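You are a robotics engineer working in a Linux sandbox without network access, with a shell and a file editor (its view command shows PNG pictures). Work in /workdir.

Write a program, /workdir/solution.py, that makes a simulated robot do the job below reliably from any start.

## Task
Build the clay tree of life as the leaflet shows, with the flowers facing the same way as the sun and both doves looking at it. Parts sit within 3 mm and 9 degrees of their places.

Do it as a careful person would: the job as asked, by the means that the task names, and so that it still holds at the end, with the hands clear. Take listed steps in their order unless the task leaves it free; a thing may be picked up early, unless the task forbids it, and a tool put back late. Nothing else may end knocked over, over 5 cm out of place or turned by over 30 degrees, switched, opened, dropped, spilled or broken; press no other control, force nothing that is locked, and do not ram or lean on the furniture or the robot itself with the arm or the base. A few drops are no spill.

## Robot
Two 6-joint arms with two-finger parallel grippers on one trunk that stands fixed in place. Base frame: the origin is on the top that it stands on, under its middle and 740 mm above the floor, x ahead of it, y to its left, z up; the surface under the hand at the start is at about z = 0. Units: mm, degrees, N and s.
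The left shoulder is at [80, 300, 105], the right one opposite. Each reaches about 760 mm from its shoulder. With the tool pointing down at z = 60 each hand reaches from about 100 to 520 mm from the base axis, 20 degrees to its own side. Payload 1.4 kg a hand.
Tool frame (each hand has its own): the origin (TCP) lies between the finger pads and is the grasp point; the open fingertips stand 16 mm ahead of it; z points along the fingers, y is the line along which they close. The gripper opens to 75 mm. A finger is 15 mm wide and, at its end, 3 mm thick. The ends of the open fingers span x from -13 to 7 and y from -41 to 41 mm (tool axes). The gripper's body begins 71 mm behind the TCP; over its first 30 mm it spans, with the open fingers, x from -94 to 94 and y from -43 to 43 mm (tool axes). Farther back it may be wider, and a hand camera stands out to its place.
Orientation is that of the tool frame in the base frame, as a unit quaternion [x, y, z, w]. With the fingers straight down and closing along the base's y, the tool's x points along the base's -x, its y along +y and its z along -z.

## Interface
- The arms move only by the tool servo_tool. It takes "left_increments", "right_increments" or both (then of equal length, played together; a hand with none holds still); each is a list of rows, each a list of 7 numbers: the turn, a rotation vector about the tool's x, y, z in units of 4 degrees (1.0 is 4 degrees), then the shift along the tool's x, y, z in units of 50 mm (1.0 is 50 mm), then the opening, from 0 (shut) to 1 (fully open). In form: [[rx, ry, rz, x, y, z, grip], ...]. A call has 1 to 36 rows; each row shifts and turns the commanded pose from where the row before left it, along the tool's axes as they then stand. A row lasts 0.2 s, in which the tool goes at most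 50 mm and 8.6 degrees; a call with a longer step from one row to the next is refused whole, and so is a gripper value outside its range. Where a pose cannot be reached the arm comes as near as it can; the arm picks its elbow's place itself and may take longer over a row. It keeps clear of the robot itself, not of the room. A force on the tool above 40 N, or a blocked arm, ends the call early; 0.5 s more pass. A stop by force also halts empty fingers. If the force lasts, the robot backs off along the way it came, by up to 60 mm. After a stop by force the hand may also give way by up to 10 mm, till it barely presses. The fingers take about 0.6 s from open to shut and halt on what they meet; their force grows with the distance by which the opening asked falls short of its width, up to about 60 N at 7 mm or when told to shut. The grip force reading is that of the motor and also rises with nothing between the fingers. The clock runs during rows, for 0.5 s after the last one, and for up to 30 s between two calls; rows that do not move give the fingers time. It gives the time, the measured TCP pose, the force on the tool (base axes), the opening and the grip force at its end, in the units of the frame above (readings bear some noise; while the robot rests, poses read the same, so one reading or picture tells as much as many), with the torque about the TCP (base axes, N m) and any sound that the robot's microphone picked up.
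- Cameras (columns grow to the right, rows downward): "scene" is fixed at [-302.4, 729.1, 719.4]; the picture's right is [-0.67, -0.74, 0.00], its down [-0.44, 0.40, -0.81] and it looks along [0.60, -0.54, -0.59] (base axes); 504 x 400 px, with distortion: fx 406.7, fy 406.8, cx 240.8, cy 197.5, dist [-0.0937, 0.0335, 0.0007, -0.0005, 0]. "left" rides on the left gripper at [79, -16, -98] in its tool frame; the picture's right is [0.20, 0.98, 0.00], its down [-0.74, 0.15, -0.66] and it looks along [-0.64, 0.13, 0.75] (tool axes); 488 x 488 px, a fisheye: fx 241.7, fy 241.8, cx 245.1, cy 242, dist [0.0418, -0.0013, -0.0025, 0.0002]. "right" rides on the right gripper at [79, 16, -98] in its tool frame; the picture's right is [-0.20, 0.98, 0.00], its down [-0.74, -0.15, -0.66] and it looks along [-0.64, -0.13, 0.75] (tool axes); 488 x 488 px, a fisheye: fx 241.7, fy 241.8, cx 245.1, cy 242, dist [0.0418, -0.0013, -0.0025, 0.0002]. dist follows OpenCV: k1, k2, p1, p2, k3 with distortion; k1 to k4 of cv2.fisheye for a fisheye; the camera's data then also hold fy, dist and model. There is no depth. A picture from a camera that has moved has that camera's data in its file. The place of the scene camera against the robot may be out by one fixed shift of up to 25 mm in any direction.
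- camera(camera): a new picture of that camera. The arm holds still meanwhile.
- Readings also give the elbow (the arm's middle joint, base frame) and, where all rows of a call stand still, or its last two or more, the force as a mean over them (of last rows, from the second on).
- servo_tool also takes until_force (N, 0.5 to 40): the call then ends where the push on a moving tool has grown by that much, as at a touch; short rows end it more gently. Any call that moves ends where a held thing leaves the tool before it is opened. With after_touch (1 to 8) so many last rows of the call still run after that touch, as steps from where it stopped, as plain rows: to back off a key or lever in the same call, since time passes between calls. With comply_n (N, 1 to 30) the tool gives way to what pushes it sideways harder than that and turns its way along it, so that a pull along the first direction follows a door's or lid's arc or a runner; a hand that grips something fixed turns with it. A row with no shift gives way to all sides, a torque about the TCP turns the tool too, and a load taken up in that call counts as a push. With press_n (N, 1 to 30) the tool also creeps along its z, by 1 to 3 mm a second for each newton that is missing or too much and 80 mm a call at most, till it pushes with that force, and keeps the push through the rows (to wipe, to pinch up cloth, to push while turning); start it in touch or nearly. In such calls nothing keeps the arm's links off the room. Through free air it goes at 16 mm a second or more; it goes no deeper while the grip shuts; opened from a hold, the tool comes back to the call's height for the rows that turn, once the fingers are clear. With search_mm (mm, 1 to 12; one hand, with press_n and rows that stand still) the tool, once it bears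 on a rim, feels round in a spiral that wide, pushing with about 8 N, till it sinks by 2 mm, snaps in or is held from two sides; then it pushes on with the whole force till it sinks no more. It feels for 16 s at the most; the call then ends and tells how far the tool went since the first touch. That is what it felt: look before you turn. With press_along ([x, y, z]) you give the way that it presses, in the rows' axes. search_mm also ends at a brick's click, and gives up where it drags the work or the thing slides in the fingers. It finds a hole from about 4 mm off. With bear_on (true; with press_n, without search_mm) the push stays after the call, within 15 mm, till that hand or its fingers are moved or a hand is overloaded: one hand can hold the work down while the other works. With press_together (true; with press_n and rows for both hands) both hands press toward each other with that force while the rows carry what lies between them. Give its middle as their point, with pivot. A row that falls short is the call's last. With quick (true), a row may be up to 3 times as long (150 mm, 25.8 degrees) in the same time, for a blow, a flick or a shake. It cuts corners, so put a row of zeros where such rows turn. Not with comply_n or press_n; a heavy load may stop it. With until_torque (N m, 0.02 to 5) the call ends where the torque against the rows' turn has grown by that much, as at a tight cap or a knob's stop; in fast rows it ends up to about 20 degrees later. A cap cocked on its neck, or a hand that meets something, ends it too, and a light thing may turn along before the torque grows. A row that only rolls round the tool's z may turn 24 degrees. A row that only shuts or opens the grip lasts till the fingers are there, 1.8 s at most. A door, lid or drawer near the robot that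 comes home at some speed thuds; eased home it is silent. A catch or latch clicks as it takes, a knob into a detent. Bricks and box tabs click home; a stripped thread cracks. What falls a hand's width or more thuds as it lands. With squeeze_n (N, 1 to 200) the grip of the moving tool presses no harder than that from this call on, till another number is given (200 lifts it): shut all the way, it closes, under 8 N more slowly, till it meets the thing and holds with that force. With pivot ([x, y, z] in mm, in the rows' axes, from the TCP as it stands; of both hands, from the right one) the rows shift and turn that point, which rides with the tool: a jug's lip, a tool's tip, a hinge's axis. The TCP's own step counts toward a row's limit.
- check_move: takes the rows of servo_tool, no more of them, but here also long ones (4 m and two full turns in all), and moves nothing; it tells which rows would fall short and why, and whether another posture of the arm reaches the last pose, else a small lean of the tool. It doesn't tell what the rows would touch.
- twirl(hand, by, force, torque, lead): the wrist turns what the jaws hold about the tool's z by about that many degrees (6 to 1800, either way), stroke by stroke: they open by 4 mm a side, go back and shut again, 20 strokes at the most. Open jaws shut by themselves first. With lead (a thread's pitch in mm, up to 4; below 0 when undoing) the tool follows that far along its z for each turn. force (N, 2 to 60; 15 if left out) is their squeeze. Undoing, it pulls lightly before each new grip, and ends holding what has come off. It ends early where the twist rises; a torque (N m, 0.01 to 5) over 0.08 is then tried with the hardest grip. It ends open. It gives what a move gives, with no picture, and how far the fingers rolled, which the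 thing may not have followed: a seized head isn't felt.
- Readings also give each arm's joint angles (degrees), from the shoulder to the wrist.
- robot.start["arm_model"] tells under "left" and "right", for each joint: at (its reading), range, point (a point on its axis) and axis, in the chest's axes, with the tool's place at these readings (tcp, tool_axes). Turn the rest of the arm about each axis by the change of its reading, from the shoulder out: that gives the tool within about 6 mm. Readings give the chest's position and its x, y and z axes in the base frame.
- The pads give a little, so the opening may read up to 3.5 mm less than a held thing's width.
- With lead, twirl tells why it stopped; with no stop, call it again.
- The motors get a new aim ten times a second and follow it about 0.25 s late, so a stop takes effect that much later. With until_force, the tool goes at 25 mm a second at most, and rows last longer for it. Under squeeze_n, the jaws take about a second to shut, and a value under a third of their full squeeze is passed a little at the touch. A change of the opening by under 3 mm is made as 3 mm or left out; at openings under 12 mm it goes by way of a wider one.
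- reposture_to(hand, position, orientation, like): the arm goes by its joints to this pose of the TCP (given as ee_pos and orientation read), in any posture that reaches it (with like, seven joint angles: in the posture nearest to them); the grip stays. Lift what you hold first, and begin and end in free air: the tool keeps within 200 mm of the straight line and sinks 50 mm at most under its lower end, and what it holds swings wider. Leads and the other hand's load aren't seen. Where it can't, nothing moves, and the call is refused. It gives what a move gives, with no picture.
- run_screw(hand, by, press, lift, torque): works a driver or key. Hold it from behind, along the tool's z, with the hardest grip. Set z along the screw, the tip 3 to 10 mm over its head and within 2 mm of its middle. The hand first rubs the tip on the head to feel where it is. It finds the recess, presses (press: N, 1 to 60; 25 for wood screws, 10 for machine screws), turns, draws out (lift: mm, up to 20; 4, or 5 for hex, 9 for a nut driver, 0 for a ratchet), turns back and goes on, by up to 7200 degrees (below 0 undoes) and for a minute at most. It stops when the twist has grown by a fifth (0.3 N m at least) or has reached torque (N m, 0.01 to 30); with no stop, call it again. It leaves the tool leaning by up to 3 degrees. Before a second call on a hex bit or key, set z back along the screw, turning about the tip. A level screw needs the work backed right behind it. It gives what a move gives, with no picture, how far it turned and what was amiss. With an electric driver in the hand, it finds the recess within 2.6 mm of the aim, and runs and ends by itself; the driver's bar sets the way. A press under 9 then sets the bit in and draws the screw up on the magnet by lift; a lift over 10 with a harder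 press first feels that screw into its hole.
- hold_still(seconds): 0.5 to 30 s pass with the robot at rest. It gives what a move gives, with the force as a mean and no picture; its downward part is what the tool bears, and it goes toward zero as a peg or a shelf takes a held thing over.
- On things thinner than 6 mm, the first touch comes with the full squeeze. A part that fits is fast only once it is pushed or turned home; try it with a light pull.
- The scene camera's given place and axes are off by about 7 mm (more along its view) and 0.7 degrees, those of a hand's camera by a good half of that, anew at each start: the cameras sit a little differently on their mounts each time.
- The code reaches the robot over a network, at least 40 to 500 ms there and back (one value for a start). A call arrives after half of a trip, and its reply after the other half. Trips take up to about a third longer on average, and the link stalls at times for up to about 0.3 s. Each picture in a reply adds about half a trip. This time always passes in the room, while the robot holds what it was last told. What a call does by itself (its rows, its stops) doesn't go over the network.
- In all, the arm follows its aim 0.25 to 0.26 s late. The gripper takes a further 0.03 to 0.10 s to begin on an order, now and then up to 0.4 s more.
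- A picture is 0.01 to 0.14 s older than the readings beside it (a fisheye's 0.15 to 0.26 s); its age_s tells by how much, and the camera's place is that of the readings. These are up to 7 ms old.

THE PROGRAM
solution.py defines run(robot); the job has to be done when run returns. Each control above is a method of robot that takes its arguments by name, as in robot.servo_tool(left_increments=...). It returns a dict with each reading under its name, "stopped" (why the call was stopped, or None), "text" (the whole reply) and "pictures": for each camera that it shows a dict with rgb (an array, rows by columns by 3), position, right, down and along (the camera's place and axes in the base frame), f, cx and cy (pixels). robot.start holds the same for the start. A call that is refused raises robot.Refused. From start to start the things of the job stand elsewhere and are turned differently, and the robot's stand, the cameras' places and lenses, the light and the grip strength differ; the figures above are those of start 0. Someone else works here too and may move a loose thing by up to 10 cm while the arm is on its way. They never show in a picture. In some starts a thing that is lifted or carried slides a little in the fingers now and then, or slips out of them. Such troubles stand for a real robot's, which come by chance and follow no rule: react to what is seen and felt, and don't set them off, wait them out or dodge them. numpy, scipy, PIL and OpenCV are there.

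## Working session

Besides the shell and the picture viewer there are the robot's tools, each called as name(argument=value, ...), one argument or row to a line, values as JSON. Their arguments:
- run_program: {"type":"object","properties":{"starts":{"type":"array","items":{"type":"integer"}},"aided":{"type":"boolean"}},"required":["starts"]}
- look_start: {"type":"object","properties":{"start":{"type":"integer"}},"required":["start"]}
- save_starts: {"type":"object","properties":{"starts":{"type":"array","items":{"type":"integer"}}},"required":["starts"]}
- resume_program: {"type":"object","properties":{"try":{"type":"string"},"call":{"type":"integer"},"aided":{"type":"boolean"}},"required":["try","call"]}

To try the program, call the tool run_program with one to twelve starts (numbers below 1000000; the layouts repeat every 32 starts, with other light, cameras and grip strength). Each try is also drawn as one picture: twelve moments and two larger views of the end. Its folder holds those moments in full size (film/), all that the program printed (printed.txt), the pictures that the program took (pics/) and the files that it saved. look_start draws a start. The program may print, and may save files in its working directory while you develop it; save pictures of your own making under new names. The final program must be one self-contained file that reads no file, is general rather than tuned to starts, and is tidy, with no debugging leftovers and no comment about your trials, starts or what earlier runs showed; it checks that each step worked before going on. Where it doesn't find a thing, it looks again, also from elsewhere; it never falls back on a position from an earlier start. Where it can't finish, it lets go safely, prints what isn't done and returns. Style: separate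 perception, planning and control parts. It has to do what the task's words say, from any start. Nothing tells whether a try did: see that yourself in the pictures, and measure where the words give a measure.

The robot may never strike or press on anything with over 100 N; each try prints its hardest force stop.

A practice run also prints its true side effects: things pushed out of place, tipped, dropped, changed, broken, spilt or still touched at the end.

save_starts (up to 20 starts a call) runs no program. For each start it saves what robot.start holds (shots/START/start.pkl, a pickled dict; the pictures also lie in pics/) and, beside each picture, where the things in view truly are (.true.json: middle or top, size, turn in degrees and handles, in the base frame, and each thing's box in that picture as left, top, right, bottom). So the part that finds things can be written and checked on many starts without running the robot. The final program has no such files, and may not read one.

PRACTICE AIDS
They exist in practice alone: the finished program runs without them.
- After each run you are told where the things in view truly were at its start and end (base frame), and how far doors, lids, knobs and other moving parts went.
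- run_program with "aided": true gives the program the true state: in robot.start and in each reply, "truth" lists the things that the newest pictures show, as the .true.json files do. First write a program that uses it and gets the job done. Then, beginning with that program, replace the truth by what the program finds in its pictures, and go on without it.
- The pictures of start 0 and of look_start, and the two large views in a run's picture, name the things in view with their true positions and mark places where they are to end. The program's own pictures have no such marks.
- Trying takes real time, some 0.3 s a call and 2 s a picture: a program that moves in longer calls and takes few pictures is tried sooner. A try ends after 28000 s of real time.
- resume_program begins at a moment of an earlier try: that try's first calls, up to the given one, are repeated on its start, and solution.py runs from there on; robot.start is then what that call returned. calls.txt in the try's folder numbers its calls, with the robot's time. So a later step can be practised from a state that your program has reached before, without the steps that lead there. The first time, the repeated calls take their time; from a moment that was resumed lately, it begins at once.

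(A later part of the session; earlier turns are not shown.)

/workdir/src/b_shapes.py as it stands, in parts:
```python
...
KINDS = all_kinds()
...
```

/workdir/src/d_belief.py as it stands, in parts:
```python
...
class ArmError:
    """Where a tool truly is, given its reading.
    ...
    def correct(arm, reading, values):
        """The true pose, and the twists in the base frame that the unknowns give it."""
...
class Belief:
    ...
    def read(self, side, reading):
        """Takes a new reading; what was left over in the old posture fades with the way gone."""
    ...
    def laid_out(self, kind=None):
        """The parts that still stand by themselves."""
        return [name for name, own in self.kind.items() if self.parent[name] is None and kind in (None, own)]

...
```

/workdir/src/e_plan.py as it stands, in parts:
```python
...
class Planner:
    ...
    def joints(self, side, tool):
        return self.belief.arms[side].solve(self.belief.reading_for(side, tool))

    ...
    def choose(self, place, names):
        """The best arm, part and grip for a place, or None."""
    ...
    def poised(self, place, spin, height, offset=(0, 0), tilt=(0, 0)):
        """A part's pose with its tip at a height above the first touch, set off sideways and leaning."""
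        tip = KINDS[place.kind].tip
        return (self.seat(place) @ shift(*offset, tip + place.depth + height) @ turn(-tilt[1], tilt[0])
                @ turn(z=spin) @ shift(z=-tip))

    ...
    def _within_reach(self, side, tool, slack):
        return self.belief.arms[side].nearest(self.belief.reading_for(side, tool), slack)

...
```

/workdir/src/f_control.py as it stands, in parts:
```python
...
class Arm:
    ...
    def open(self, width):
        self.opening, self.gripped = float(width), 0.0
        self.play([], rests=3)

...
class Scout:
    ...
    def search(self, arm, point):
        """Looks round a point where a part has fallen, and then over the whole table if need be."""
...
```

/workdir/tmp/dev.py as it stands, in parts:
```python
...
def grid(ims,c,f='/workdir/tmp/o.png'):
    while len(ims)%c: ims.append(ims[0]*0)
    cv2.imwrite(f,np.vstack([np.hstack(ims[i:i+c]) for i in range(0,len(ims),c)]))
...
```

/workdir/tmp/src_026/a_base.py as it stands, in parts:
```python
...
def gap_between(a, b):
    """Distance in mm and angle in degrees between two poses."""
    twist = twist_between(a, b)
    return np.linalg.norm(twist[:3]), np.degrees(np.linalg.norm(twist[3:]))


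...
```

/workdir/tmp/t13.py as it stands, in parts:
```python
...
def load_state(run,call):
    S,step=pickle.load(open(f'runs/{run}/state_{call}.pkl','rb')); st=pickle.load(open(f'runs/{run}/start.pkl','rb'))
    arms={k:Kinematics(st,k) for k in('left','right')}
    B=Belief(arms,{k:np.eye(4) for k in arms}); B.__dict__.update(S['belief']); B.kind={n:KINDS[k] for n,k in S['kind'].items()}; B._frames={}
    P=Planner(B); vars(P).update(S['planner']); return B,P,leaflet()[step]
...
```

```bash
cd /workdir; python tmp/s2.py 035; grep -n "foot 1 \[\|jolt.*foot\|NOTE seek" runs/035_start60/log.txt | head; cat runs/035_start60/printed.txt | tail -3
```

```text
== 035_start52
== 035_start53
== 035_start54
 642 crown | 56 calls, tries 2 Fmax 7 | L y-0 p40 s0 -0.59 | LEFT 0.7 @0.3,0.2,0.6
== 035_start55
== 035_start56
== 035_start57
== 035_start58
 478 yellow flower | 33 calls, tries 1 Fmax 15 | R y90 p25 s0 -0.55 | LEFT 1.1 @0.3,0.4,0.9
 628 crown | 54 calls, tries 2 Fmax 9 | L y-0 p45 s0 -0.59 | LEFT 0.4 @0.1,0.0,0.3
inspected {'be2': -1}
== 035_start59
 205 pink flower | 55 calls, tries 1 Fmax 16 | R y90 p25 s0 -0.57 | [-1 -8] 0.63 pink flower 1 -0.0,0.1,-3.6,1.7,-0.1,-0.5 | touch | LEFT 0.8 @-0.2,0.9,0.1
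 342 bead | 56 calls, tries 1 Fmax 8 | L y-90 p-25 s-90 -1.09 | LEFT 3.8 @-0.4,-0.5,3.0
 639 crown | 57 calls, tries 2 Fmax 9 | L y-0 p45 s0 -0.58 | LEFT 0.3 @-0.3,0.0,0.4
== 035_start60
 255 candle | 87 calls, tries 2 Fmax 9 | R y60 p45 s0 -0.52 | LEFT 15.8 @-0.6,3.2,14.9 | touch | LEFT 0.2 @-0.5,0.5,0.2
== 035_start61
 582 bead | 54 calls, tries 1 Fmax 6 | L y-30 p20 s0 -0.78 | REPLY stopped in row 11 (left hand): the held thing left the tool; the commanded pose is n | forget bead 2 | NOTE search | found bead 2 [232.1 496.1   9. ] 0 lean 3 0.89 0.98 | survey | L y-30 p20 s0 -0.76 | LEFT 1.1 @0.5,0.2,0.9
== 035_start62
  19 green bough | 63 calls, tries 1 Fmax 5 | L y-90 p25 s0 -0.89 | found green bough 1 [349.  357.8   9. ] 0 lean 0 0.74 0.85 | TROUBLE in pick the green bough was not where it had been | survey | L y-90 p25 s0 -0.64 | LEFT 0.0 @-0.0,-0.1,-0.0
 170 pink flower | 192 calls, tries 6 Fmax 14 | L y-90 p25 s0 -0.74 | [0 0] 0.82 pink flower 2 -0.1,-2.7,-0.0,-0.1,-0.1,-1.0 | LEFT 12.5 @0.5,-1.4,11.7 | touch | LEFT 10.3 @-3.5,-1.1,9.9 | LEFT 9.9 @0.9,-5.8,6.2 | LEFT inf @-0.3,7.2,-3.7 | touch | LEFT 13.0 @-0.4,0.0,13.1 | LEFT 4.4 @-0.2,-2.3,2.8
 409 candle | 84 calls, tries 2 Fmax 10 | R y60 p40 s15 -0.48 | LEFT 16.1 @1.6,1.8,14.9 | touch | LEFT -0.0 @-0.3,0.1,-0.0
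 537 bead | 67 calls, tries 2 Fmax 9 | L y-75 p-25 s-105 -0.99 | LEFT 0.2 @-0.5,-0.0,-0.5
== 035_start63
 363 teal bough | 46 calls, tries 1 Fmax 15 | L y-31 p25 s0 -0.13 | LEFT 0.2 @0.5,-0.3,-0.1
21:9 found foot 1 [198.1  87.9  -0.1] 1 lean 0 0.83 0.89
62:36 foot 1 [203.6  91.6   0.2] 2 5
527:406 NOTE jolt [0 0] 0.82 foot 1 1.2,-0.6,0.2,-0.0,0.3,0.1
600:466 NOTE jolt [-2  1] 0.28 teal bough 1 0.0,0.0,-0.0,0.0,-0.0,-0.0 foot 1 -9.8,-12.1,0.1,-0.3,-0.2,3.2
605:470 NOTE jolt [0 0] 0.11 teal bough 1 -7.2,4.3,-2.7,3.8,5.7,-3.6 foot 1 -11.5,-9.8,-0.3,0.5,-0.1,3.0
920:720 NOTE jolt [0 0] 0.85 foot 1 -12.9,0.7,-0.1,0.2,-0.1,5.9
calls 836 looks 192 real 2385 cpu 332
```

View /workdir/runs/035_start60/film.png

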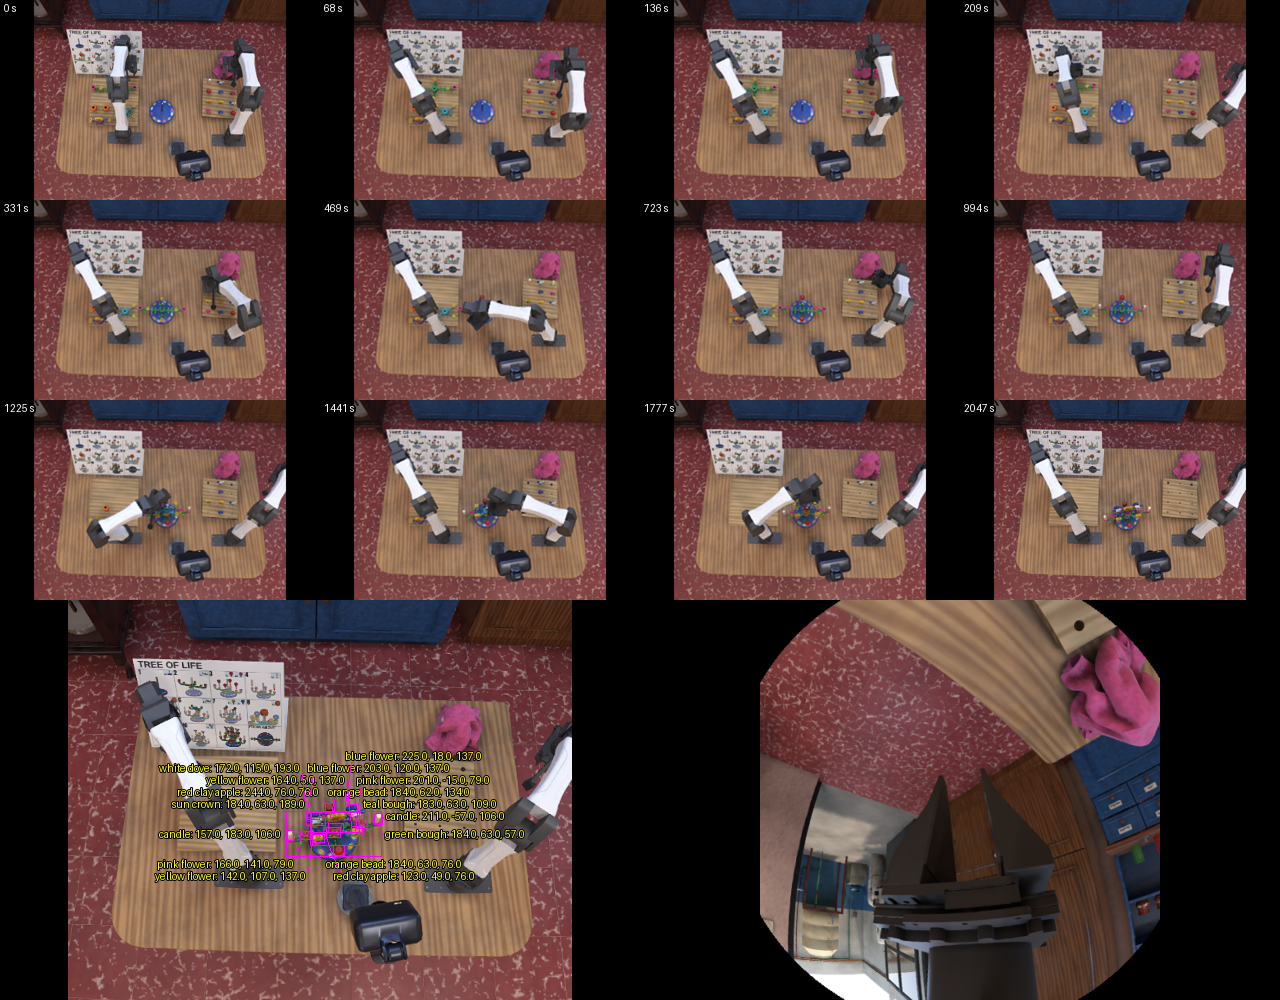

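```bash
cd /workdir; awk '$1>=452 && $1<=484' runs/035_start60/log.txt | cut -c1-190; echo ....; awk '$1>=700 && $1<=724' runs/035_start60/log.txt | cut -c1-190
```

```text
452    l 1 209.6,361.6,44.2 lag -0.1,0.2,-1.4 F -0,0,1 w 33.7 
453    l 1 210.2,361.7,42.0 lag -0.4,-0.3,0.5 F 0,0,0 w 33.7 
454 look 103 l tebo1:85/93 fo1:83/80  
455    l 0 210.5,361.2,41.5 lag -0.5,-0.1,0.2 F 1,2,2 w 18.3 
456 look 104 l cr1:86/95 tebo1:82/91 be1:86/98 fo1:83/82 grbo1:71/85 ca2:87/99 pifl2:69/88  
457    l 1 209.9,362.0,72.2 lag 0.4,-0.5,1.8 F 0,-0,-2 w 18.3 
458 look 105 l tebo1:83/92 fo1:86/91 inhand 9.6,-60.7,31.0 
458 thread
458 approach
460    l 50 225.2,153.6,231.6 lag 2.3,-7.7,1.2 F -1,3,-2 w 24.4 tip -4.4,9.1,28.3 lean 1.0,-1.6 yaw -0.9 
461 look 106 l absent ['teal bough 1', 'pink flower 1', 'apple 1'] fo1:63/71 tip -4.4,7.7,28.9 lean 1.0,-1.6 yaw -0.7 inhand 9.6,-60.7,31.0 sd 0.7 
461 line_up
462    l lag -8.8,-7.1,-2.3 F 3,4,2 w 22.7 tip 11.7,8.0,3.4 lean -2.9,-2.2 yaw 1.0 
463    l lag -1.7,1.3,-0.5 F 2,4,-1 w 22.2 tip 1.7,-1.4,5.4 lean -0.3,0.5 yaw -0.2 
464    l lag -1.1,1.2,-0.4 F 3,4,-2 w 22.1 tip 1.5,-1.3,5.1 lean -0.5,0.2 yaw 0.0 
465    l lag -0.4,0.6,-0.2 F 2,3,-2 w 22.1 tip 0.8,-0.6,4.9 lean -0.4,0.0 yaw 0.1 
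466 NOTE jolt [-2  1] 0.28 teal bough 1 0.0,0.0,-0.0,0.0,-0.0,-0.0 foot 1 -9.8,-12.1,0.1,-0.3,-0.2,3.2
466 look 107 l absent ['teal bough 1', 'pink flower 1', 'apple 1'] fo1:65/80 tip 12.3,9.8,4.5 lean -0.2,-0.5 yaw -3.2 inhand 9.6,-60.7,31.0 sd 2.0 
467    l lag 8.1,7.2,-1.3 F 0,1,-1 w 18.1 tip -10.7,-7.7,10.3 lean 3.2,2.4 yaw -0.3 
468    l lag 1.3,2.2,-1.0 F 0,-0,-1 w 18.1 tip -1.7,-2.6,7.0 lean 0.7,0.7 yaw 0.2 
469    l lag 0.2,-0.1,0.7 F 1,-1,0 w 18.1 tip 0.0,0.0,4.3 lean -0.1,-0.0 yaw 0.2 
470 NOTE jolt [0 0] 0.11 teal bough 1 -7.2,4.3,-2.7,3.8,5.7,-3.6 foot 1 -11.5,-9.8,-0.3,0.5,-0.1,3.0
470 look 108 l absent ['candle 1', 'apple 1'] tebo1:69/86 fo1:83/82 tip 5.7,15.3,2.1 lean 6.0,-3.9 yaw -6.9 inhand 18.3,-60.6,29.9 sd 1.1 
471    l lag 0.8,-1.2,0.8 F 0,-1,0 w 18.1 tip -1.4,2.2,3.5 lean 0.0,-0.8 yaw -0.8 
472    l lag -0.6,0.4,-0.1 F 1,0,-2 w 18.1 tip 0.3,-0.5,5.0 lean -0.1,0.1 yaw -0.3 
473 look 109 l tebo1:78/92 fo1:73/74 tip -0.9,-0.3,5.1 lean 0.1,0.1 yaw -0.8 inhand 18.4,-60.5,29.7 sd 0.8 
473 lower
474    l lag -0.1,-0.3,-0.1 F 0,-1,-1 w 18.1 tip 0.2,0.2,2.1 lean -0.1,0.1 yaw -0.0 
475    l lag -0.2,-0.5,-0.0 F 0,-1,0 w 18.1 tip 0.3,0.3,-1.0 lean -0.1,0.1 yaw -0.0 
476    l lag 0.2,0.3,-0.8 F 0,-2,1 w 18.1 tip -0.0,-0.5,-2.1 lean -0.0,0.2 yaw 0.1 
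477    l lag 0.7,0.6,-0.8 F 1,-1,0 w 18.1 tip -0.4,-0.6,-4.2 lean -0.1,0.1 yaw 0.1 
478    l lag -0.0,0.6,-0.4 F 0,-1,0 w 18.1 tip 0.3,-0.6,-7.7 lean -0.1,0.0 yaw 0.1 
479 look 110 l tebo1:78/92 fo1:74/74 tip 0.2,-0.4,-7.8 lean -0.1,0.0 yaw 0.0 inhand 18.5,-60.4,29.6 sd 0.7 
479 lower
480    l lag -0.5,0.4,-0.3 F -0,1,-2 w 18.1 tip 0.6,-0.7,-8.8 lean 0.1,0.2 yaw 0.2 
481    l lag -0.7,-0.3,-0.1 F -1,-1,-1 w 18.1 tip 1.1,-0.1,-18.3 lean 0.1,0.1 yaw 0.5 
482    l lag 0.4,0.4,-0.4 F 2,-0,-0 w 18.1 tip -0.0,-0.8,-27.3 lean -0.1,0.4 yaw 0.3 
483    l lag 0.5,0.4,-0.1 F 0,0,-0 w 18.1 tip -0.1,-0.7,-36.9 lean -0.0,0.3 yaw 0.3 
484    l lag -0.1,-0.1,-0.4 F 0,-0,0 w 18.1 tip 0.5,-0.4,-45.9 lean 0.0,0.3 yaw 0.4 
....
700 look 159 l fo1:79/78 be1:91/97  
700 PLACED bead 1 [-0.1 -0.1  0.4] [ -0.4  -1.3 -30. ] holder [-0.1  0.1  8.3] 
700 FILL crown [  0.    0.  150.2] time 1722.8
700 PLAN crown 1 left [ 0.  0. 56.] yaw 90 pitch 25 spin -180 score -1.31
700 pick
703    l 74 122.5,441.2,108.2 lag 2.3,-0.2,-0.4 F 1,1,2 w 25.5 
704 look 160 l cr1:85/94  
705    l 1 125.1,441.4,87.4 lag -0.4,-0.1,0.6 F -0,-0,1 w 25.5 
706 look 161 l cr1:87/95  
707    l 1 124.4,440.8,68.0 lag 0.5,0.5,0.1 F 1,-0,1 w 25.5 
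708 look 162 l cr1:80/94  
709    l 0 125.0,441.1,67.6 lag 0.3,-0.0,0.1 F 1,-1,2 w 10.6 
710 look 163 l cr1:85/92  
711    l 1 125.3,440.4,98.8 lag -0.2,0.7,0.8 F 0,-1,-3 w 10.2 
712 NOTE jolt [  2 -28] 0.40 crown 1 0.0,0.0,0.0,0.0,0.0,0.0
712 look 164 l  inhand 21.3,0.0,54.6 
712 thread
712 approach
714    l 66 193.6,79.6,254.4 lag -13.2,-8.8,2.8 F 3,4,-2 w 10.2 tip 17.3,9.4,25.9 lean -3.8,-2.6 yaw 0.9 
715 NOTE jolt [  1 -22] 0.34 crown 1 -1.8,-0.3,-26.1,-1.2,1.5,0.1
715 look 165 l absent ['blue flower 2', 'apple 1'] cr1:88/95 fo1:78/73 tip 21.0,13.6,0.1 lean -5.2,-4.2 yaw 1.1 inhand 32.8,1.8,78.1 sd 1.5 
715 line_up
716    l lag -4.7,-5.1,1.4 F 3,4,-4 w 10.2 tip 7.6,5.2,3.6 lean -1.7,-0.8 yaw 0.4 
717    l lag 0.8,-1.7,0.6 F 4,4,0 w 10.2 tip -1.0,1.7,4.6 lean 0.2,-0.1 yaw -0.2 
718    l lag 15.5,10.9,-3.3 F 0,1,-2 w 10.2 tip -24.2,-13.2,9.0 lean 5.4,2.5 yaw -1.3 
719    l lag 2.5,2.3,0.0 F 1,-1,-1 w 10.2 tip -3.4,-2.6,5.0 lean 0.6,0.3 yaw 0.4 
720 NOTE jolt [0 0] 0.85 foot 1 -12.9,0.7,-0.1,0.2,-0.1,5.9
720 look 166 l absent ['blue flower 1'] cr1:80/88 fo1:83/73 tip 9.7,-3.6,5.0 lean 0.5,0.3 yaw -5.5 inhand 32.6,2.1,78.4 sd 1.0 
721    l lag -0.3,-0.3,0.8 F 0,0,0 w 10.2 tip 0.1,0.0,4.1 lean 0.0,0.1 yaw -0.7 
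722    l lag -0.7,0.7,-1.1 F 1,0,-3 w 10.2 tip 0.5,-1.4,6.0 lean 0.0,0.3 yaw 0.0 
723    l lag -0.4,0.6,-1.0 F 1,0,-0 w 10.2 tip 0.4,-1.0,5.9 lean -0.1,0.2 yaw 0.2 
724    l lag 0.4,-0.0,0.8 F 0,0,-1 w 10.2 tip -0.4,0.3,4.2 lean 0.1,-0.2 yaw 0.2 
```

```bash
cd /workdir; python - <<'E'
exec(open('tmp/dev.py').read())
grid([cv2.resize(cv2.imread(f'runs/035_start60/looks/{i:03d}.jpg'),None,fx=.66,fy=.66) for i in (105,106,107,163,164,165)],3)
E
```

```text
(no output)
```

View /workdir/tmp/o.png

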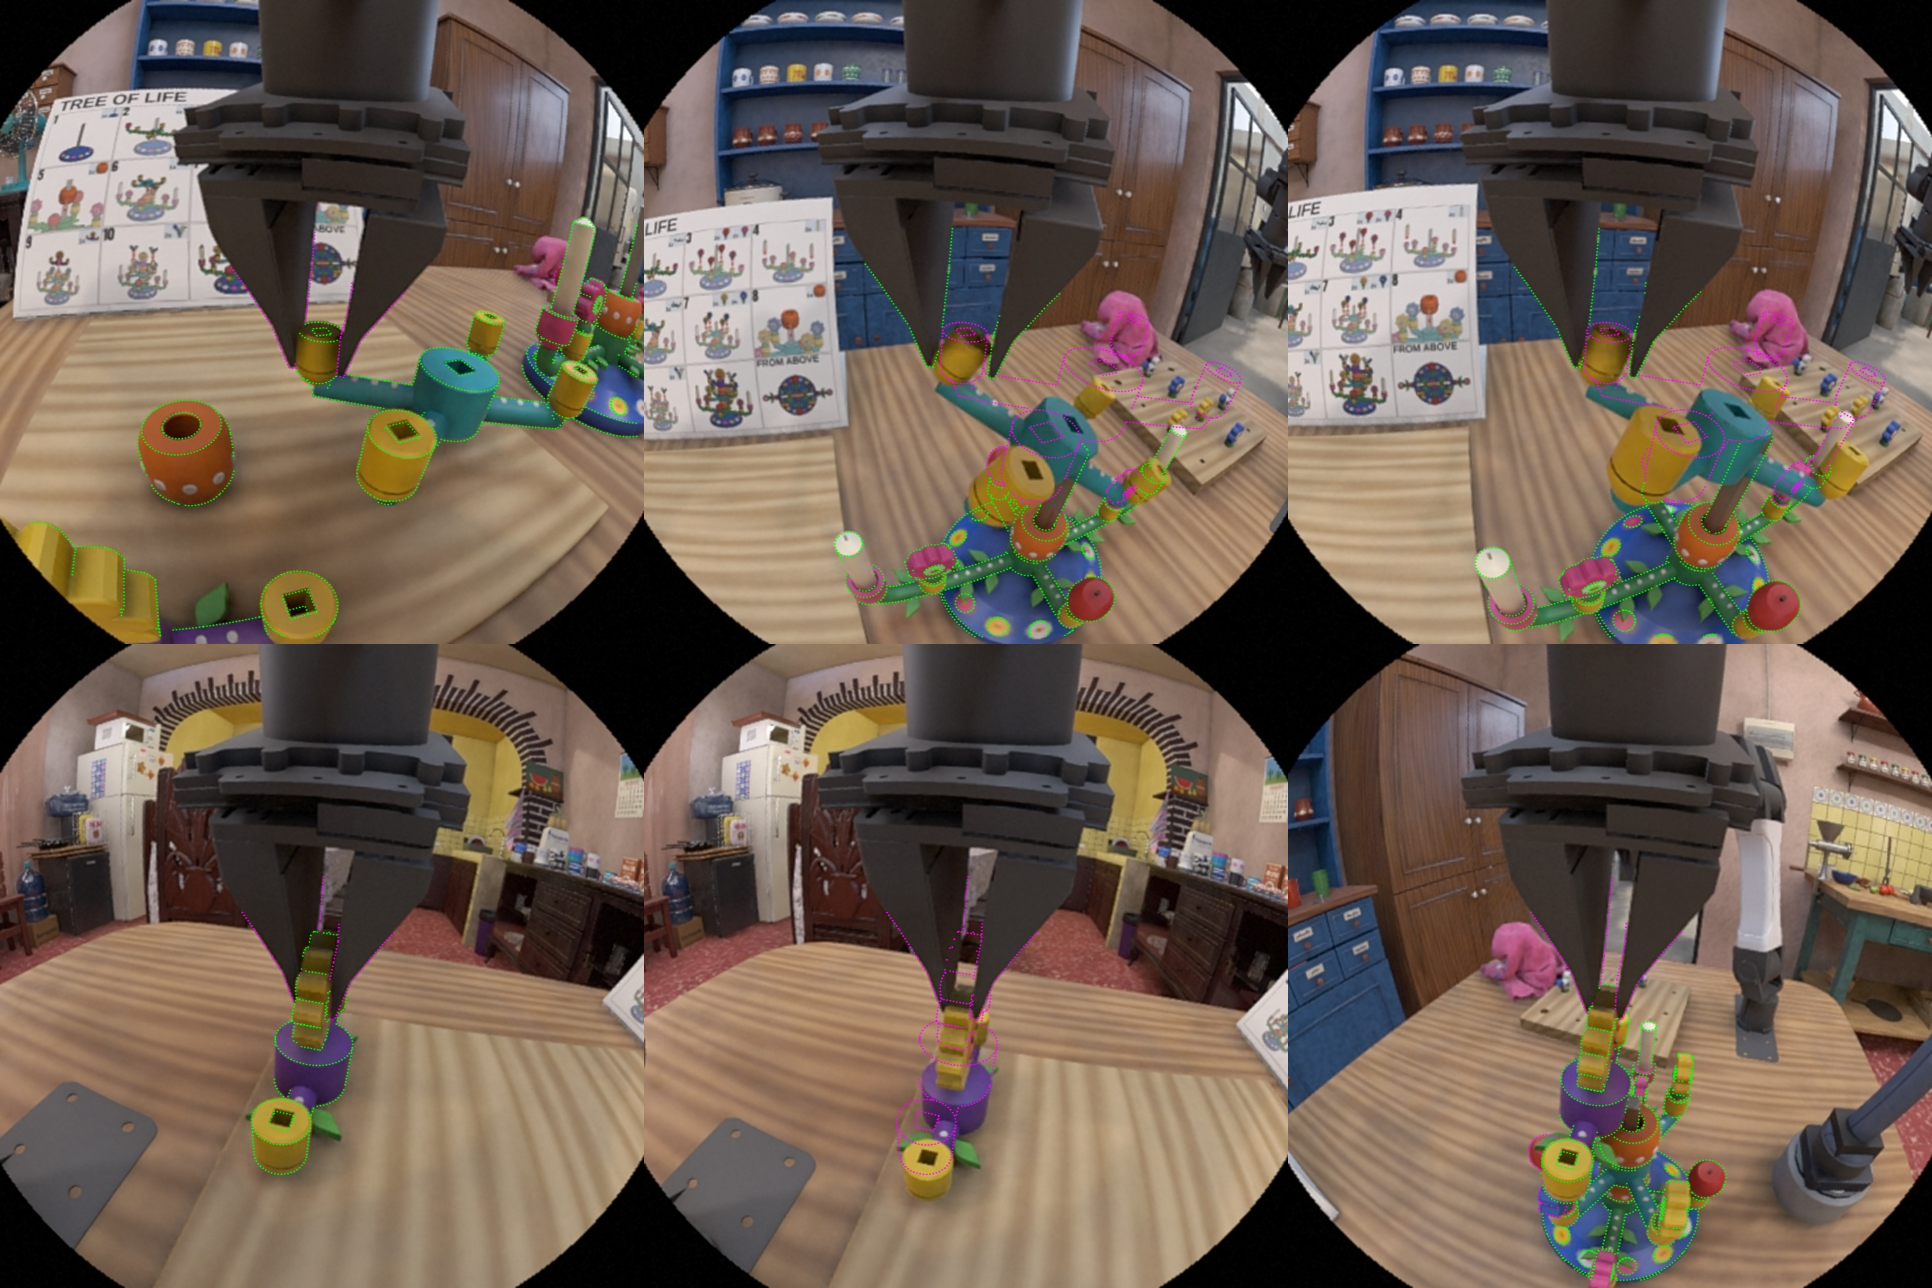

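```bash
cd /workdir; python - <<'E'
import glob,re,numpy as np
rows=[]
for f in sorted(glob.glob('runs/026_*/log.txt')+glob.glob('runs/035_*/log.txt')+glob.glob('runs/023_*/log.txt')):
    ph=''
    for l in open(f):
        t=l.split()
        if len(t)==2 and t[1].isidentifier(): ph=t[1]
        m=re.search(r'lag ([-\d.,]+) F ([-\d,]+) w ([\d.]+)',l)
        if m and ph in('approach','line_up','pick'):
            v=np.array(m[1].split(','),float); rows.append((ph,np.hypot(*v[:2]),v[2],f[5:-8],l[:110].strip()))
for ph in('approach','line_up','pick'):
    r=[x for x in rows if x[0]==ph]; h=np.array([x[1] for x in r]); z=np.array([x[2] for x in r])
    print(ph,len(r),np.percentile(h,[50,90,99,99.9]).round(1),np.percentile(z,[.1,1,50,99,99.9]).round(1))
    for x in sorted(r,key=lambda x:-x[1])[:7]: print('   ',x[3],x[4])
E
cat > tmp/t35.py <<'E'
exec(open('tmp/t13.py').read().split("if __name__")[0])
import re
for run in ('035_start52','035_start60','026_start51'):
    for l in open(f'runs/{run}/log.txt'):
        m=re.match(r'(\d+) FILL (bead|crown|teal|green)',l)
        if m:
            B,P,place=load_state(run,int(m[1])); k=KINDS[place.kind]; p=P.choose(place,B.laid_out(k)); out=[]
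            for h in (12,28,45,60):
                goal=P.poised(place,p.spin,h)@p.hold; j=P._within_reach(p.side,goal,0.03); got=ArmError.correct(B.arms[p.side],B.arms[p.side].place(j)[0],B.errors[p.side])[0]
                out.append('%d: m%.0f %.0fmm %.0fdeg'%(h,P.joints(p.side,goal)[1],*gap_between(goal,got)))
            print(run,place.kind,' | '.join(out))
E
python tmp/t35.py
```

```text
approach 604 [ 1.8  3.4  6.1 14.3] [-7.  -4.8 -0.8  2.9  9.6]
    035_start60 714    l 66 193.6,79.6,254.4 lag -13.2,-8.8,2.8 F 3,4,-2 w 10.2 tip 17.3,9.4,25.9 lean -3.8,-2.6 yaw 0.9
    023_start28 417    l 0 222.9,364.9,60.0 lag -12.7,-3.8,-8.1 F -0,1,9 w 33.8
    023_start28 416    l 5 219.6,362.8,58.4 lag -9.4,-1.8,-6.2 F 0,1,7 w 0.0 tip 10.7,2.4,15.3 lean -2.9,-0.5 yaw -0.6
    035_start60 460    l 50 225.2,153.6,231.6 lag 2.3,-7.7,1.2 F -1,3,-2 w 24.4 tip -4.4,9.1,28.3 lean 1.0,-1.6 yaw -0.9
    026_start44 34    l 37 156.3,97.0,218.2 lag 5.8,-4.7,-2.4 F 0,0,-1 w 18.2 tip -6.6,5.2,13.6 lean 0.9,-0.7 yaw 0.6
    026_start48 130    r 42 141.4,79.9,131.4 lag 4.5,4.3,-1.4 F 0,-0,-0 w 27.4 tip -3.1,-3.0,26.3 lean -4.6,-5.0 yaw -0.2
    023_start39 39    l 36 199.3,150.1,215.6 lag 5.0,-3.6,-0.5 F 0,1,-2 w 18.2 tip -5.4,4.1,12.2 lean 0.6,-0.9 yaw 0.2
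line_up 1586 [ 0.8  1.7  2.8 11. ] [-3.6 -2.8  0.1  3.1  3.8]
    035_start60 718    l lag 15.5,10.9,-3.3 F 0,1,-2 w 10.2 tip -24.2,-13.2,9.0 lean 5.4,2.5 yaw -1.3
    035_start60 462    l lag -8.8,-7.1,-2.3 F 3,4,2 w 22.7 tip 11.7,8.0,3.4 lean -2.9,-2.2 yaw 1.0
    035_start60 467    l lag 8.1,7.2,-1.3 F 0,1,-1 w 18.1 tip -10.7,-7.7,10.3 lean 3.2,2.4 yaw -0.3
    035_start60 716    l lag -4.7,-5.1,1.4 F 3,4,-4 w 10.2 tip 7.6,5.2,3.6 lean -1.7,-0.8 yaw 0.4
    035_start62 187    l lag 3.6,-1.8,-0.6 F -0,-0,1 w 11.1 tip -1.9,0.5,6.0 lean -4.9,4.7 yaw 0.1
    026_start46 174    l lag 2.0,-2.9,0.7 F -0,-1,1 w 11.3 tip -0.5,1.6,4.8 lean -4.9,4.6 yaw 0.1
    035_start60 719    l lag 2.5,2.3,0.0 F 1,-1,-1 w 10.2 tip -3.4,-2.6,5.0 lean 0.6,0.3 yaw 0.4
pick 4019 [0.9 2.2 4.  5.9] [-4.5 -3.   0.2  3.   3.9]
    023_start34 165    l 53 184.6,-174.4,91.1 lag -7.5,1.2,-2.1 F 1,-0,-0 w 26.3
    026_start41 162    l 53 205.2,-177.3,87.9 lag -7.1,-1.7,1.1 F 0,-1,-0 w 26.4
    023_start30 170    l 53 204.4,-168.4,88.0 lag -6.9,-1.9,1.1 F 0,-0,1 w 26.5
    026_start40 168    l 53 198.8,-179.5,91.9 lag -6.3,0.7,-3.0 F 0,2,-0 w 26.2
    035_start59 161    l 51 208.4,-155.7,86.5 lag -5.9,-0.2,2.3 F -1,1,-0 w 26.4
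    035_start60 173    l 54 218.2,-174.1,91.4 lag -5.7,0.9,-2.3 F 1,-3,0 w 26.4
    023_start30 692    r 19 381.5,-269.9,84.6 lag -5.1,2.6,0.4 F -0,-0,-0 w 26.1
035_start52 green bough 12: m7 0mm 0deg | 28: m3 0mm 0deg | 45: m-2 0mm 3deg | 60: m-6 0mm 6deg
035_start52 bead 12: m5 0mm 0deg | 28: m2 0mm 0deg | 45: m-2 0mm 3deg | 60: m-5 0mm 6deg
035_start52 teal bough 12: m14 0mm 0deg | 28: m11 0mm 0deg | 45: m7 0mm 0deg | 60: m3 0mm 0deg
035_start52 bead 12: m10 0mm 0deg | 28: m7 0mm 0deg | 45: m2 0mm 0deg | 60: m-1 0mm 3deg
035_start52 crown 12: m8 0mm 0deg | 28: m5 0mm 0deg | 45: m1 0mm 1deg | 60: m-3 0mm 3deg
035_start60 green bough 12: m11 0mm 0deg | 28: m7 0mm 0deg | 45: m3 0mm 0deg | 60: m-2 2mm 2deg
035_start60 bead 12: m8 0mm 0deg | 28: m4 0mm 0deg | 45: m1 1mm 1deg | 60: m-3 2mm 4deg
035_start60 teal bough 12: m19 0mm 0deg | 28: m16 0mm 0deg | 45: m12 0mm 0deg | 60: m8 0mm 0deg
035_start60 bead 12: m8 0mm 0deg | 28: m4 0mm 0deg | 45: m-0 1mm 2deg | 60: m-5 3mm 5deg
035_start60 crown 12: m15 0mm 0deg | 28: m11 0mm 0deg | 45: m7 0mm 0deg | 60: m3 0mm 0deg
026_start51 green bough 12: m7 0mm 0deg | 28: m3 0mm 0deg | 45: m-1 0mm 2deg | 60: m-4 1mm 5deg
026_start51 bead 12: m3 0mm 0deg | 28: m-0 0mm 2deg | 45: m-4 0mm 5deg | 60: m-8 0mm 8deg
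026_start51 teal bough 12: m15 0mm 0deg | 28: m12 0mm 0deg | 45: m8 0mm 0deg | 60: m4 0mm 0deg
026_start51 bead 12: m11 0mm 0deg | 28: m8 0mm 0deg | 45: m3 0mm 0deg | 60: m-0 0mm 2deg
026_start51 crown 12: m12 0mm 0deg | 28: m9 0mm 0deg | 45: m5 0mm 0deg | 60: m1 0mm 1deg
```

```bash
cd /workdir; awk '$1>=170 && $1<=365' runs/035_start62/log.txt | grep -v "  l lag" | cut -c1-175 | head -120
```

```text
170 look 45 r grbo1:89/94 ap2:82/95  
170 PLACED apple 2 [0.1 0.1 0.4] [-0.3  0.1  0.3] holder [ 0.1 -0.2 -1.6] 
170 FILL pink flower [ 0.  80.1 32.9] time 403.5
170 PLAN pink flower 2 left [ 0  0 23] yaw -90 pitch 25 spin 0 score -0.74
172    r 64 337.4,-492.7,199.4 lag 1.0,-2.0,0.7 F 2,-1,1 w 44.0 
172 pick
174    l 53 204.4,-170.9,91.6 lag -4.4,0.5,-3.0 F -0,2,-0 w 26.3 
175 look 46 l pifl2:66/86  
176    l 1 198.7,-169.5,68.2 lag 1.3,-0.9,0.6 F 0,2,0 w 26.3 
177    l 1 199.8,-171.8,68.7 lag 0.3,1.2,0.0 F -0,2,-1 w 26.3 
178 look 47 l pifl2:70/85  
179    l 1 199.7,-170.6,48.2 lag 0.0,-0.1,0.6 F 0,1,-0 w 26.3 
180 look 48 l pifl2:63/84  
181    l 0 199.9,-171.7,48.3 lag -0.1,0.9,0.7 F -1,2,0 w 11.1 
182 NOTE jolt [0 0] 0.82 pink flower 2 -0.1,-2.7,-0.0,-0.1,-0.1,-1.0
182 look 49 l yefl2:70/88 pifl2:67/74 ca2:93/100 blfl1:65/80 yefl1:74/87 do1:71/76 pifl1:77/83 blfl2:92/89 ca1:50/98  
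183    l 1 198.9,-171.4,77.7 lag 0.3,-0.6,2.4 F 0,-0,-2 w 11.1 
184 look 50 l absent ['dove 2'] pifl2:75/86 inhand 5.6,0.1,25.5 
184 plug
184 approach
185    l 31 212.4,178.4,132.1 lag -0.1,0.5,-0.5 F 1,-0,1 w 11.1 tip 1.2,-2.2,26.1 lean -5.4,5.0 yaw 0.3 
186 look 51 l pifl2:76/84 grbo1:82/89 tip 0.4,-2.3,26.7 lean -5.5,5.2 yaw 0.3 inhand 5.6,0.1,25.5 sd 0.9 
186 dip
186 line_up
189 look 52 l pifl2:63/80 grbo1:81/92 tip 1.6,-1.2,4.5 lean -4.8,4.8 yaw 0.0 inhand 5.7,0.1,25.4 sd 0.9 
189 lower
202 push_home
209 look 53 l pifl2:48/74 grbo1:85/88 tip 0.5,-1.2,-2.0 lean -0.0,-0.5 yaw -1.5 inhand 5.7,0.1,25.3 sd 0.9 
209 LEFT 12.5 origin 0.5,-1.4,11.7
210 feel_rim
210 line_up
213 look 54 l pifl2:60/83 grbo1:83/89 tip -5.8,0.4,7.6 lean 0.3,0.8 yaw 0.2 inhand 5.7,0.1,25.3 sd 0.9 
215 look 55 l pifl2:61/81 grbo1:85/86 tip -5.1,-0.2,7.3 lean 0.2,0.2 yaw 0.0 inhand 5.7,0.1,25.2 sd 0.8 
215 lower
220 look 56 l pifl2:64/78 grbo1:84/90 tip -4.8,-0.7,4.2 lean -0.1,-0.2 yaw 0.2 inhand 6.2,-0.0,24.6 sd 2.2 
220 NOTE touch tip -4.8,-0.7,4.2 lean -0.1,-0.2 yaw 0.2 inhand 6.2,-0.0,24.6 sd 2.2
220 touched tip -4.7,-1.1,0.0 lean -0.1,-0.3 yaw 0.2 inhand 7.5,0.0,28.6 sd 2.9
221 dip
221 line_up
224 look 57 l pifl2:57/92 grbo1:83/92 tip 1.9,-3.2,5.6 lean -4.9,-3.2 yaw -0.3 inhand 3.8,0.5,30.1 sd 1.5 
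226 look 58 l pifl2:62/97 grbo1:83/91 tip 1.3,2.1,5.2 lean -4.8,-4.4 yaw 0.0 inhand 3.6,0.6,30.3 sd 1.2 
226 lower
237 push_home
242 look 59 l pifl2:52/88 grbo1:84/91 tip -3.7,-0.8,-3.8 lean 0.8,-1.1 yaw 0.6 inhand 3.2,0.6,30.4 sd 1.1 
242 LEFT 10.3 origin -3.5,-1.1,9.9
243 dip
243 line_up
245 look 60 l pifl2:50/85 grbo1:83/87 tip -1.9,-3.2,4.5 lean 4.7,6.7 yaw 0.1 inhand 3.0,0.6,30.5 sd 1.0 
248 look 61 l pifl2:53/85 grbo1:84/89 tip -0.7,-3.2,5.0 lean 5.2,5.0 yaw 0.3 inhand 2.9,0.6,30.5 sd 1.0 
248 lower
255 push_home
262 look 62 l pifl2:37/75 grbo1:82/91 tip 0.8,-6.0,-7.5 lean 0.0,0.8 yaw 0.3 inhand 2.8,0.6,30.5 sd 0.9 
262 LEFT 9.9 origin 0.9,-5.8,6.2
263 dip
263 line_up
265 look 63 l pifl2:58/95 grbo1:86/90 tip -0.3,5.2,5.2 lean 4.8,-4.9 yaw -0.2 inhand 2.7,0.6,30.5 sd 0.9 
267 look 64 l pifl2:52/96 grbo1:88/91 tip -2.4,3.2,5.4 lean 4.8,-4.8 yaw -0.4 inhand 2.7,0.6,30.5 sd 0.9 
267 lower
274 push_home
287 look 65 l pifl2:43/88 grbo1:83/87 tip -0.3,7.8,-17.4 lean -0.2,-2.8 yaw -0.9 inhand 2.6,0.6,30.6 sd 0.8 
287 LEFT inf origin -0.3,7.2,-3.7
288 feel_rim
288 line_up
292 look 66 l pifl2:51/88 grbo1:85/90 tip 3.1,2.0,4.9 lean 0.4,1.7 yaw -0.6 inhand 2.5,0.6,30.6 sd 0.8 
294 look 67 l pifl2:67/95 grbo1:87/87 tip 5.8,0.6,8.2 lean -0.3,0.4 yaw 0.2 inhand 2.5,0.6,30.6 sd 0.8 
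294 lower
305 look 68 l pifl2:61/94 grbo1:84/89 tip 4.2,-0.1,-3.5 lean 0.2,-1.4 yaw -0.2 inhand 2.6,0.6,30.3 sd 2.3 
305 NOTE touch tip 4.2,-0.1,-3.5 lean 0.2,-1.4 yaw -0.2 inhand 2.6,0.6,30.3 sd 2.3
305 touched tip 4.2,0.2,-0.0 lean 0.2,-1.3 yaw -0.2 inhand 1.7,0.5,27.0 sd 3.0
306 dip
306 line_up
310 look 69 l pifl2:52/87 grbo1:84/90 tip -0.2,3.3,3.1 lean -5.0,7.2 yaw 0.4 inhand 5.4,0.2,25.9 sd 1.5 
314 look 70 l pifl2:63/95 grbo1:85/90 tip 1.4,0.0,4.8 lean -5.1,4.5 yaw 0.1 inhand 5.6,0.1,25.9 sd 1.2 
314 lower
328 push_home
334 look 71 l pifl2:57/96 grbo1:85/88 tip -0.3,0.4,-0.6 lean -0.2,-1.4 yaw 0.1 inhand 5.4,0.1,25.9 sd 1.1 
334 LEFT 13.0 origin -0.4,0.0,13.1
335 dip
335 line_up
338 look 72 l pifl2:66/96 grbo1:85/91 tip 0.0,-2.6,3.7 lean -4.6,-3.4 yaw 0.3 inhand 5.4,0.1,26.0 sd 1.0 
342 look 73 l pifl2:62/97 grbo1:86/92 tip 2.2,-2.9,5.5 lean -5.1,-5.2 yaw -0.0 inhand 5.5,0.1,26.0 sd 0.9 
342 lower
349 push_home
359 look 74 l pifl2:54/91 grbo1:88/90 tip -0.2,-1.9,-10.9 lean -0.1,-1.5 yaw 0.2 inhand 5.4,0.1,26.0 sd 0.9 
359 LEFT 4.4 origin -0.2,-2.3,2.8
359 release
360    l 0 213.4,172.7,93.9 lag 0.3,-2.0,0.0 F -1,0,-1 w 26.3 tip -0.1,-2.2,-11.4 lean 0.2,-1.5 yaw -0.1 
361    l 1 214.3,172.8,123.7 lag -1.2,-0.1,0.2 F -1,-0,-1 w 26.3 
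362 look 75 l grbo1:86/90 pifl2:56/82  
362 PLACED pink flower 2 [-0.4  0.2  0.8] [-2.2 -0.3 -0.2] holder [-0.3  0.2 -0.3] 
362 FILL pink flower [  0.  -80.1  32.9] time 699.4
362 PLAN pink flower 1 right [ 0  0 23] yaw 90 pitch 25 spin 0 score -0.58
364    l 35 338.7,493.0,199.3 lag -0.5,2.1,0.6 F -1,-0,-1 w 26.3 
364 pick
```

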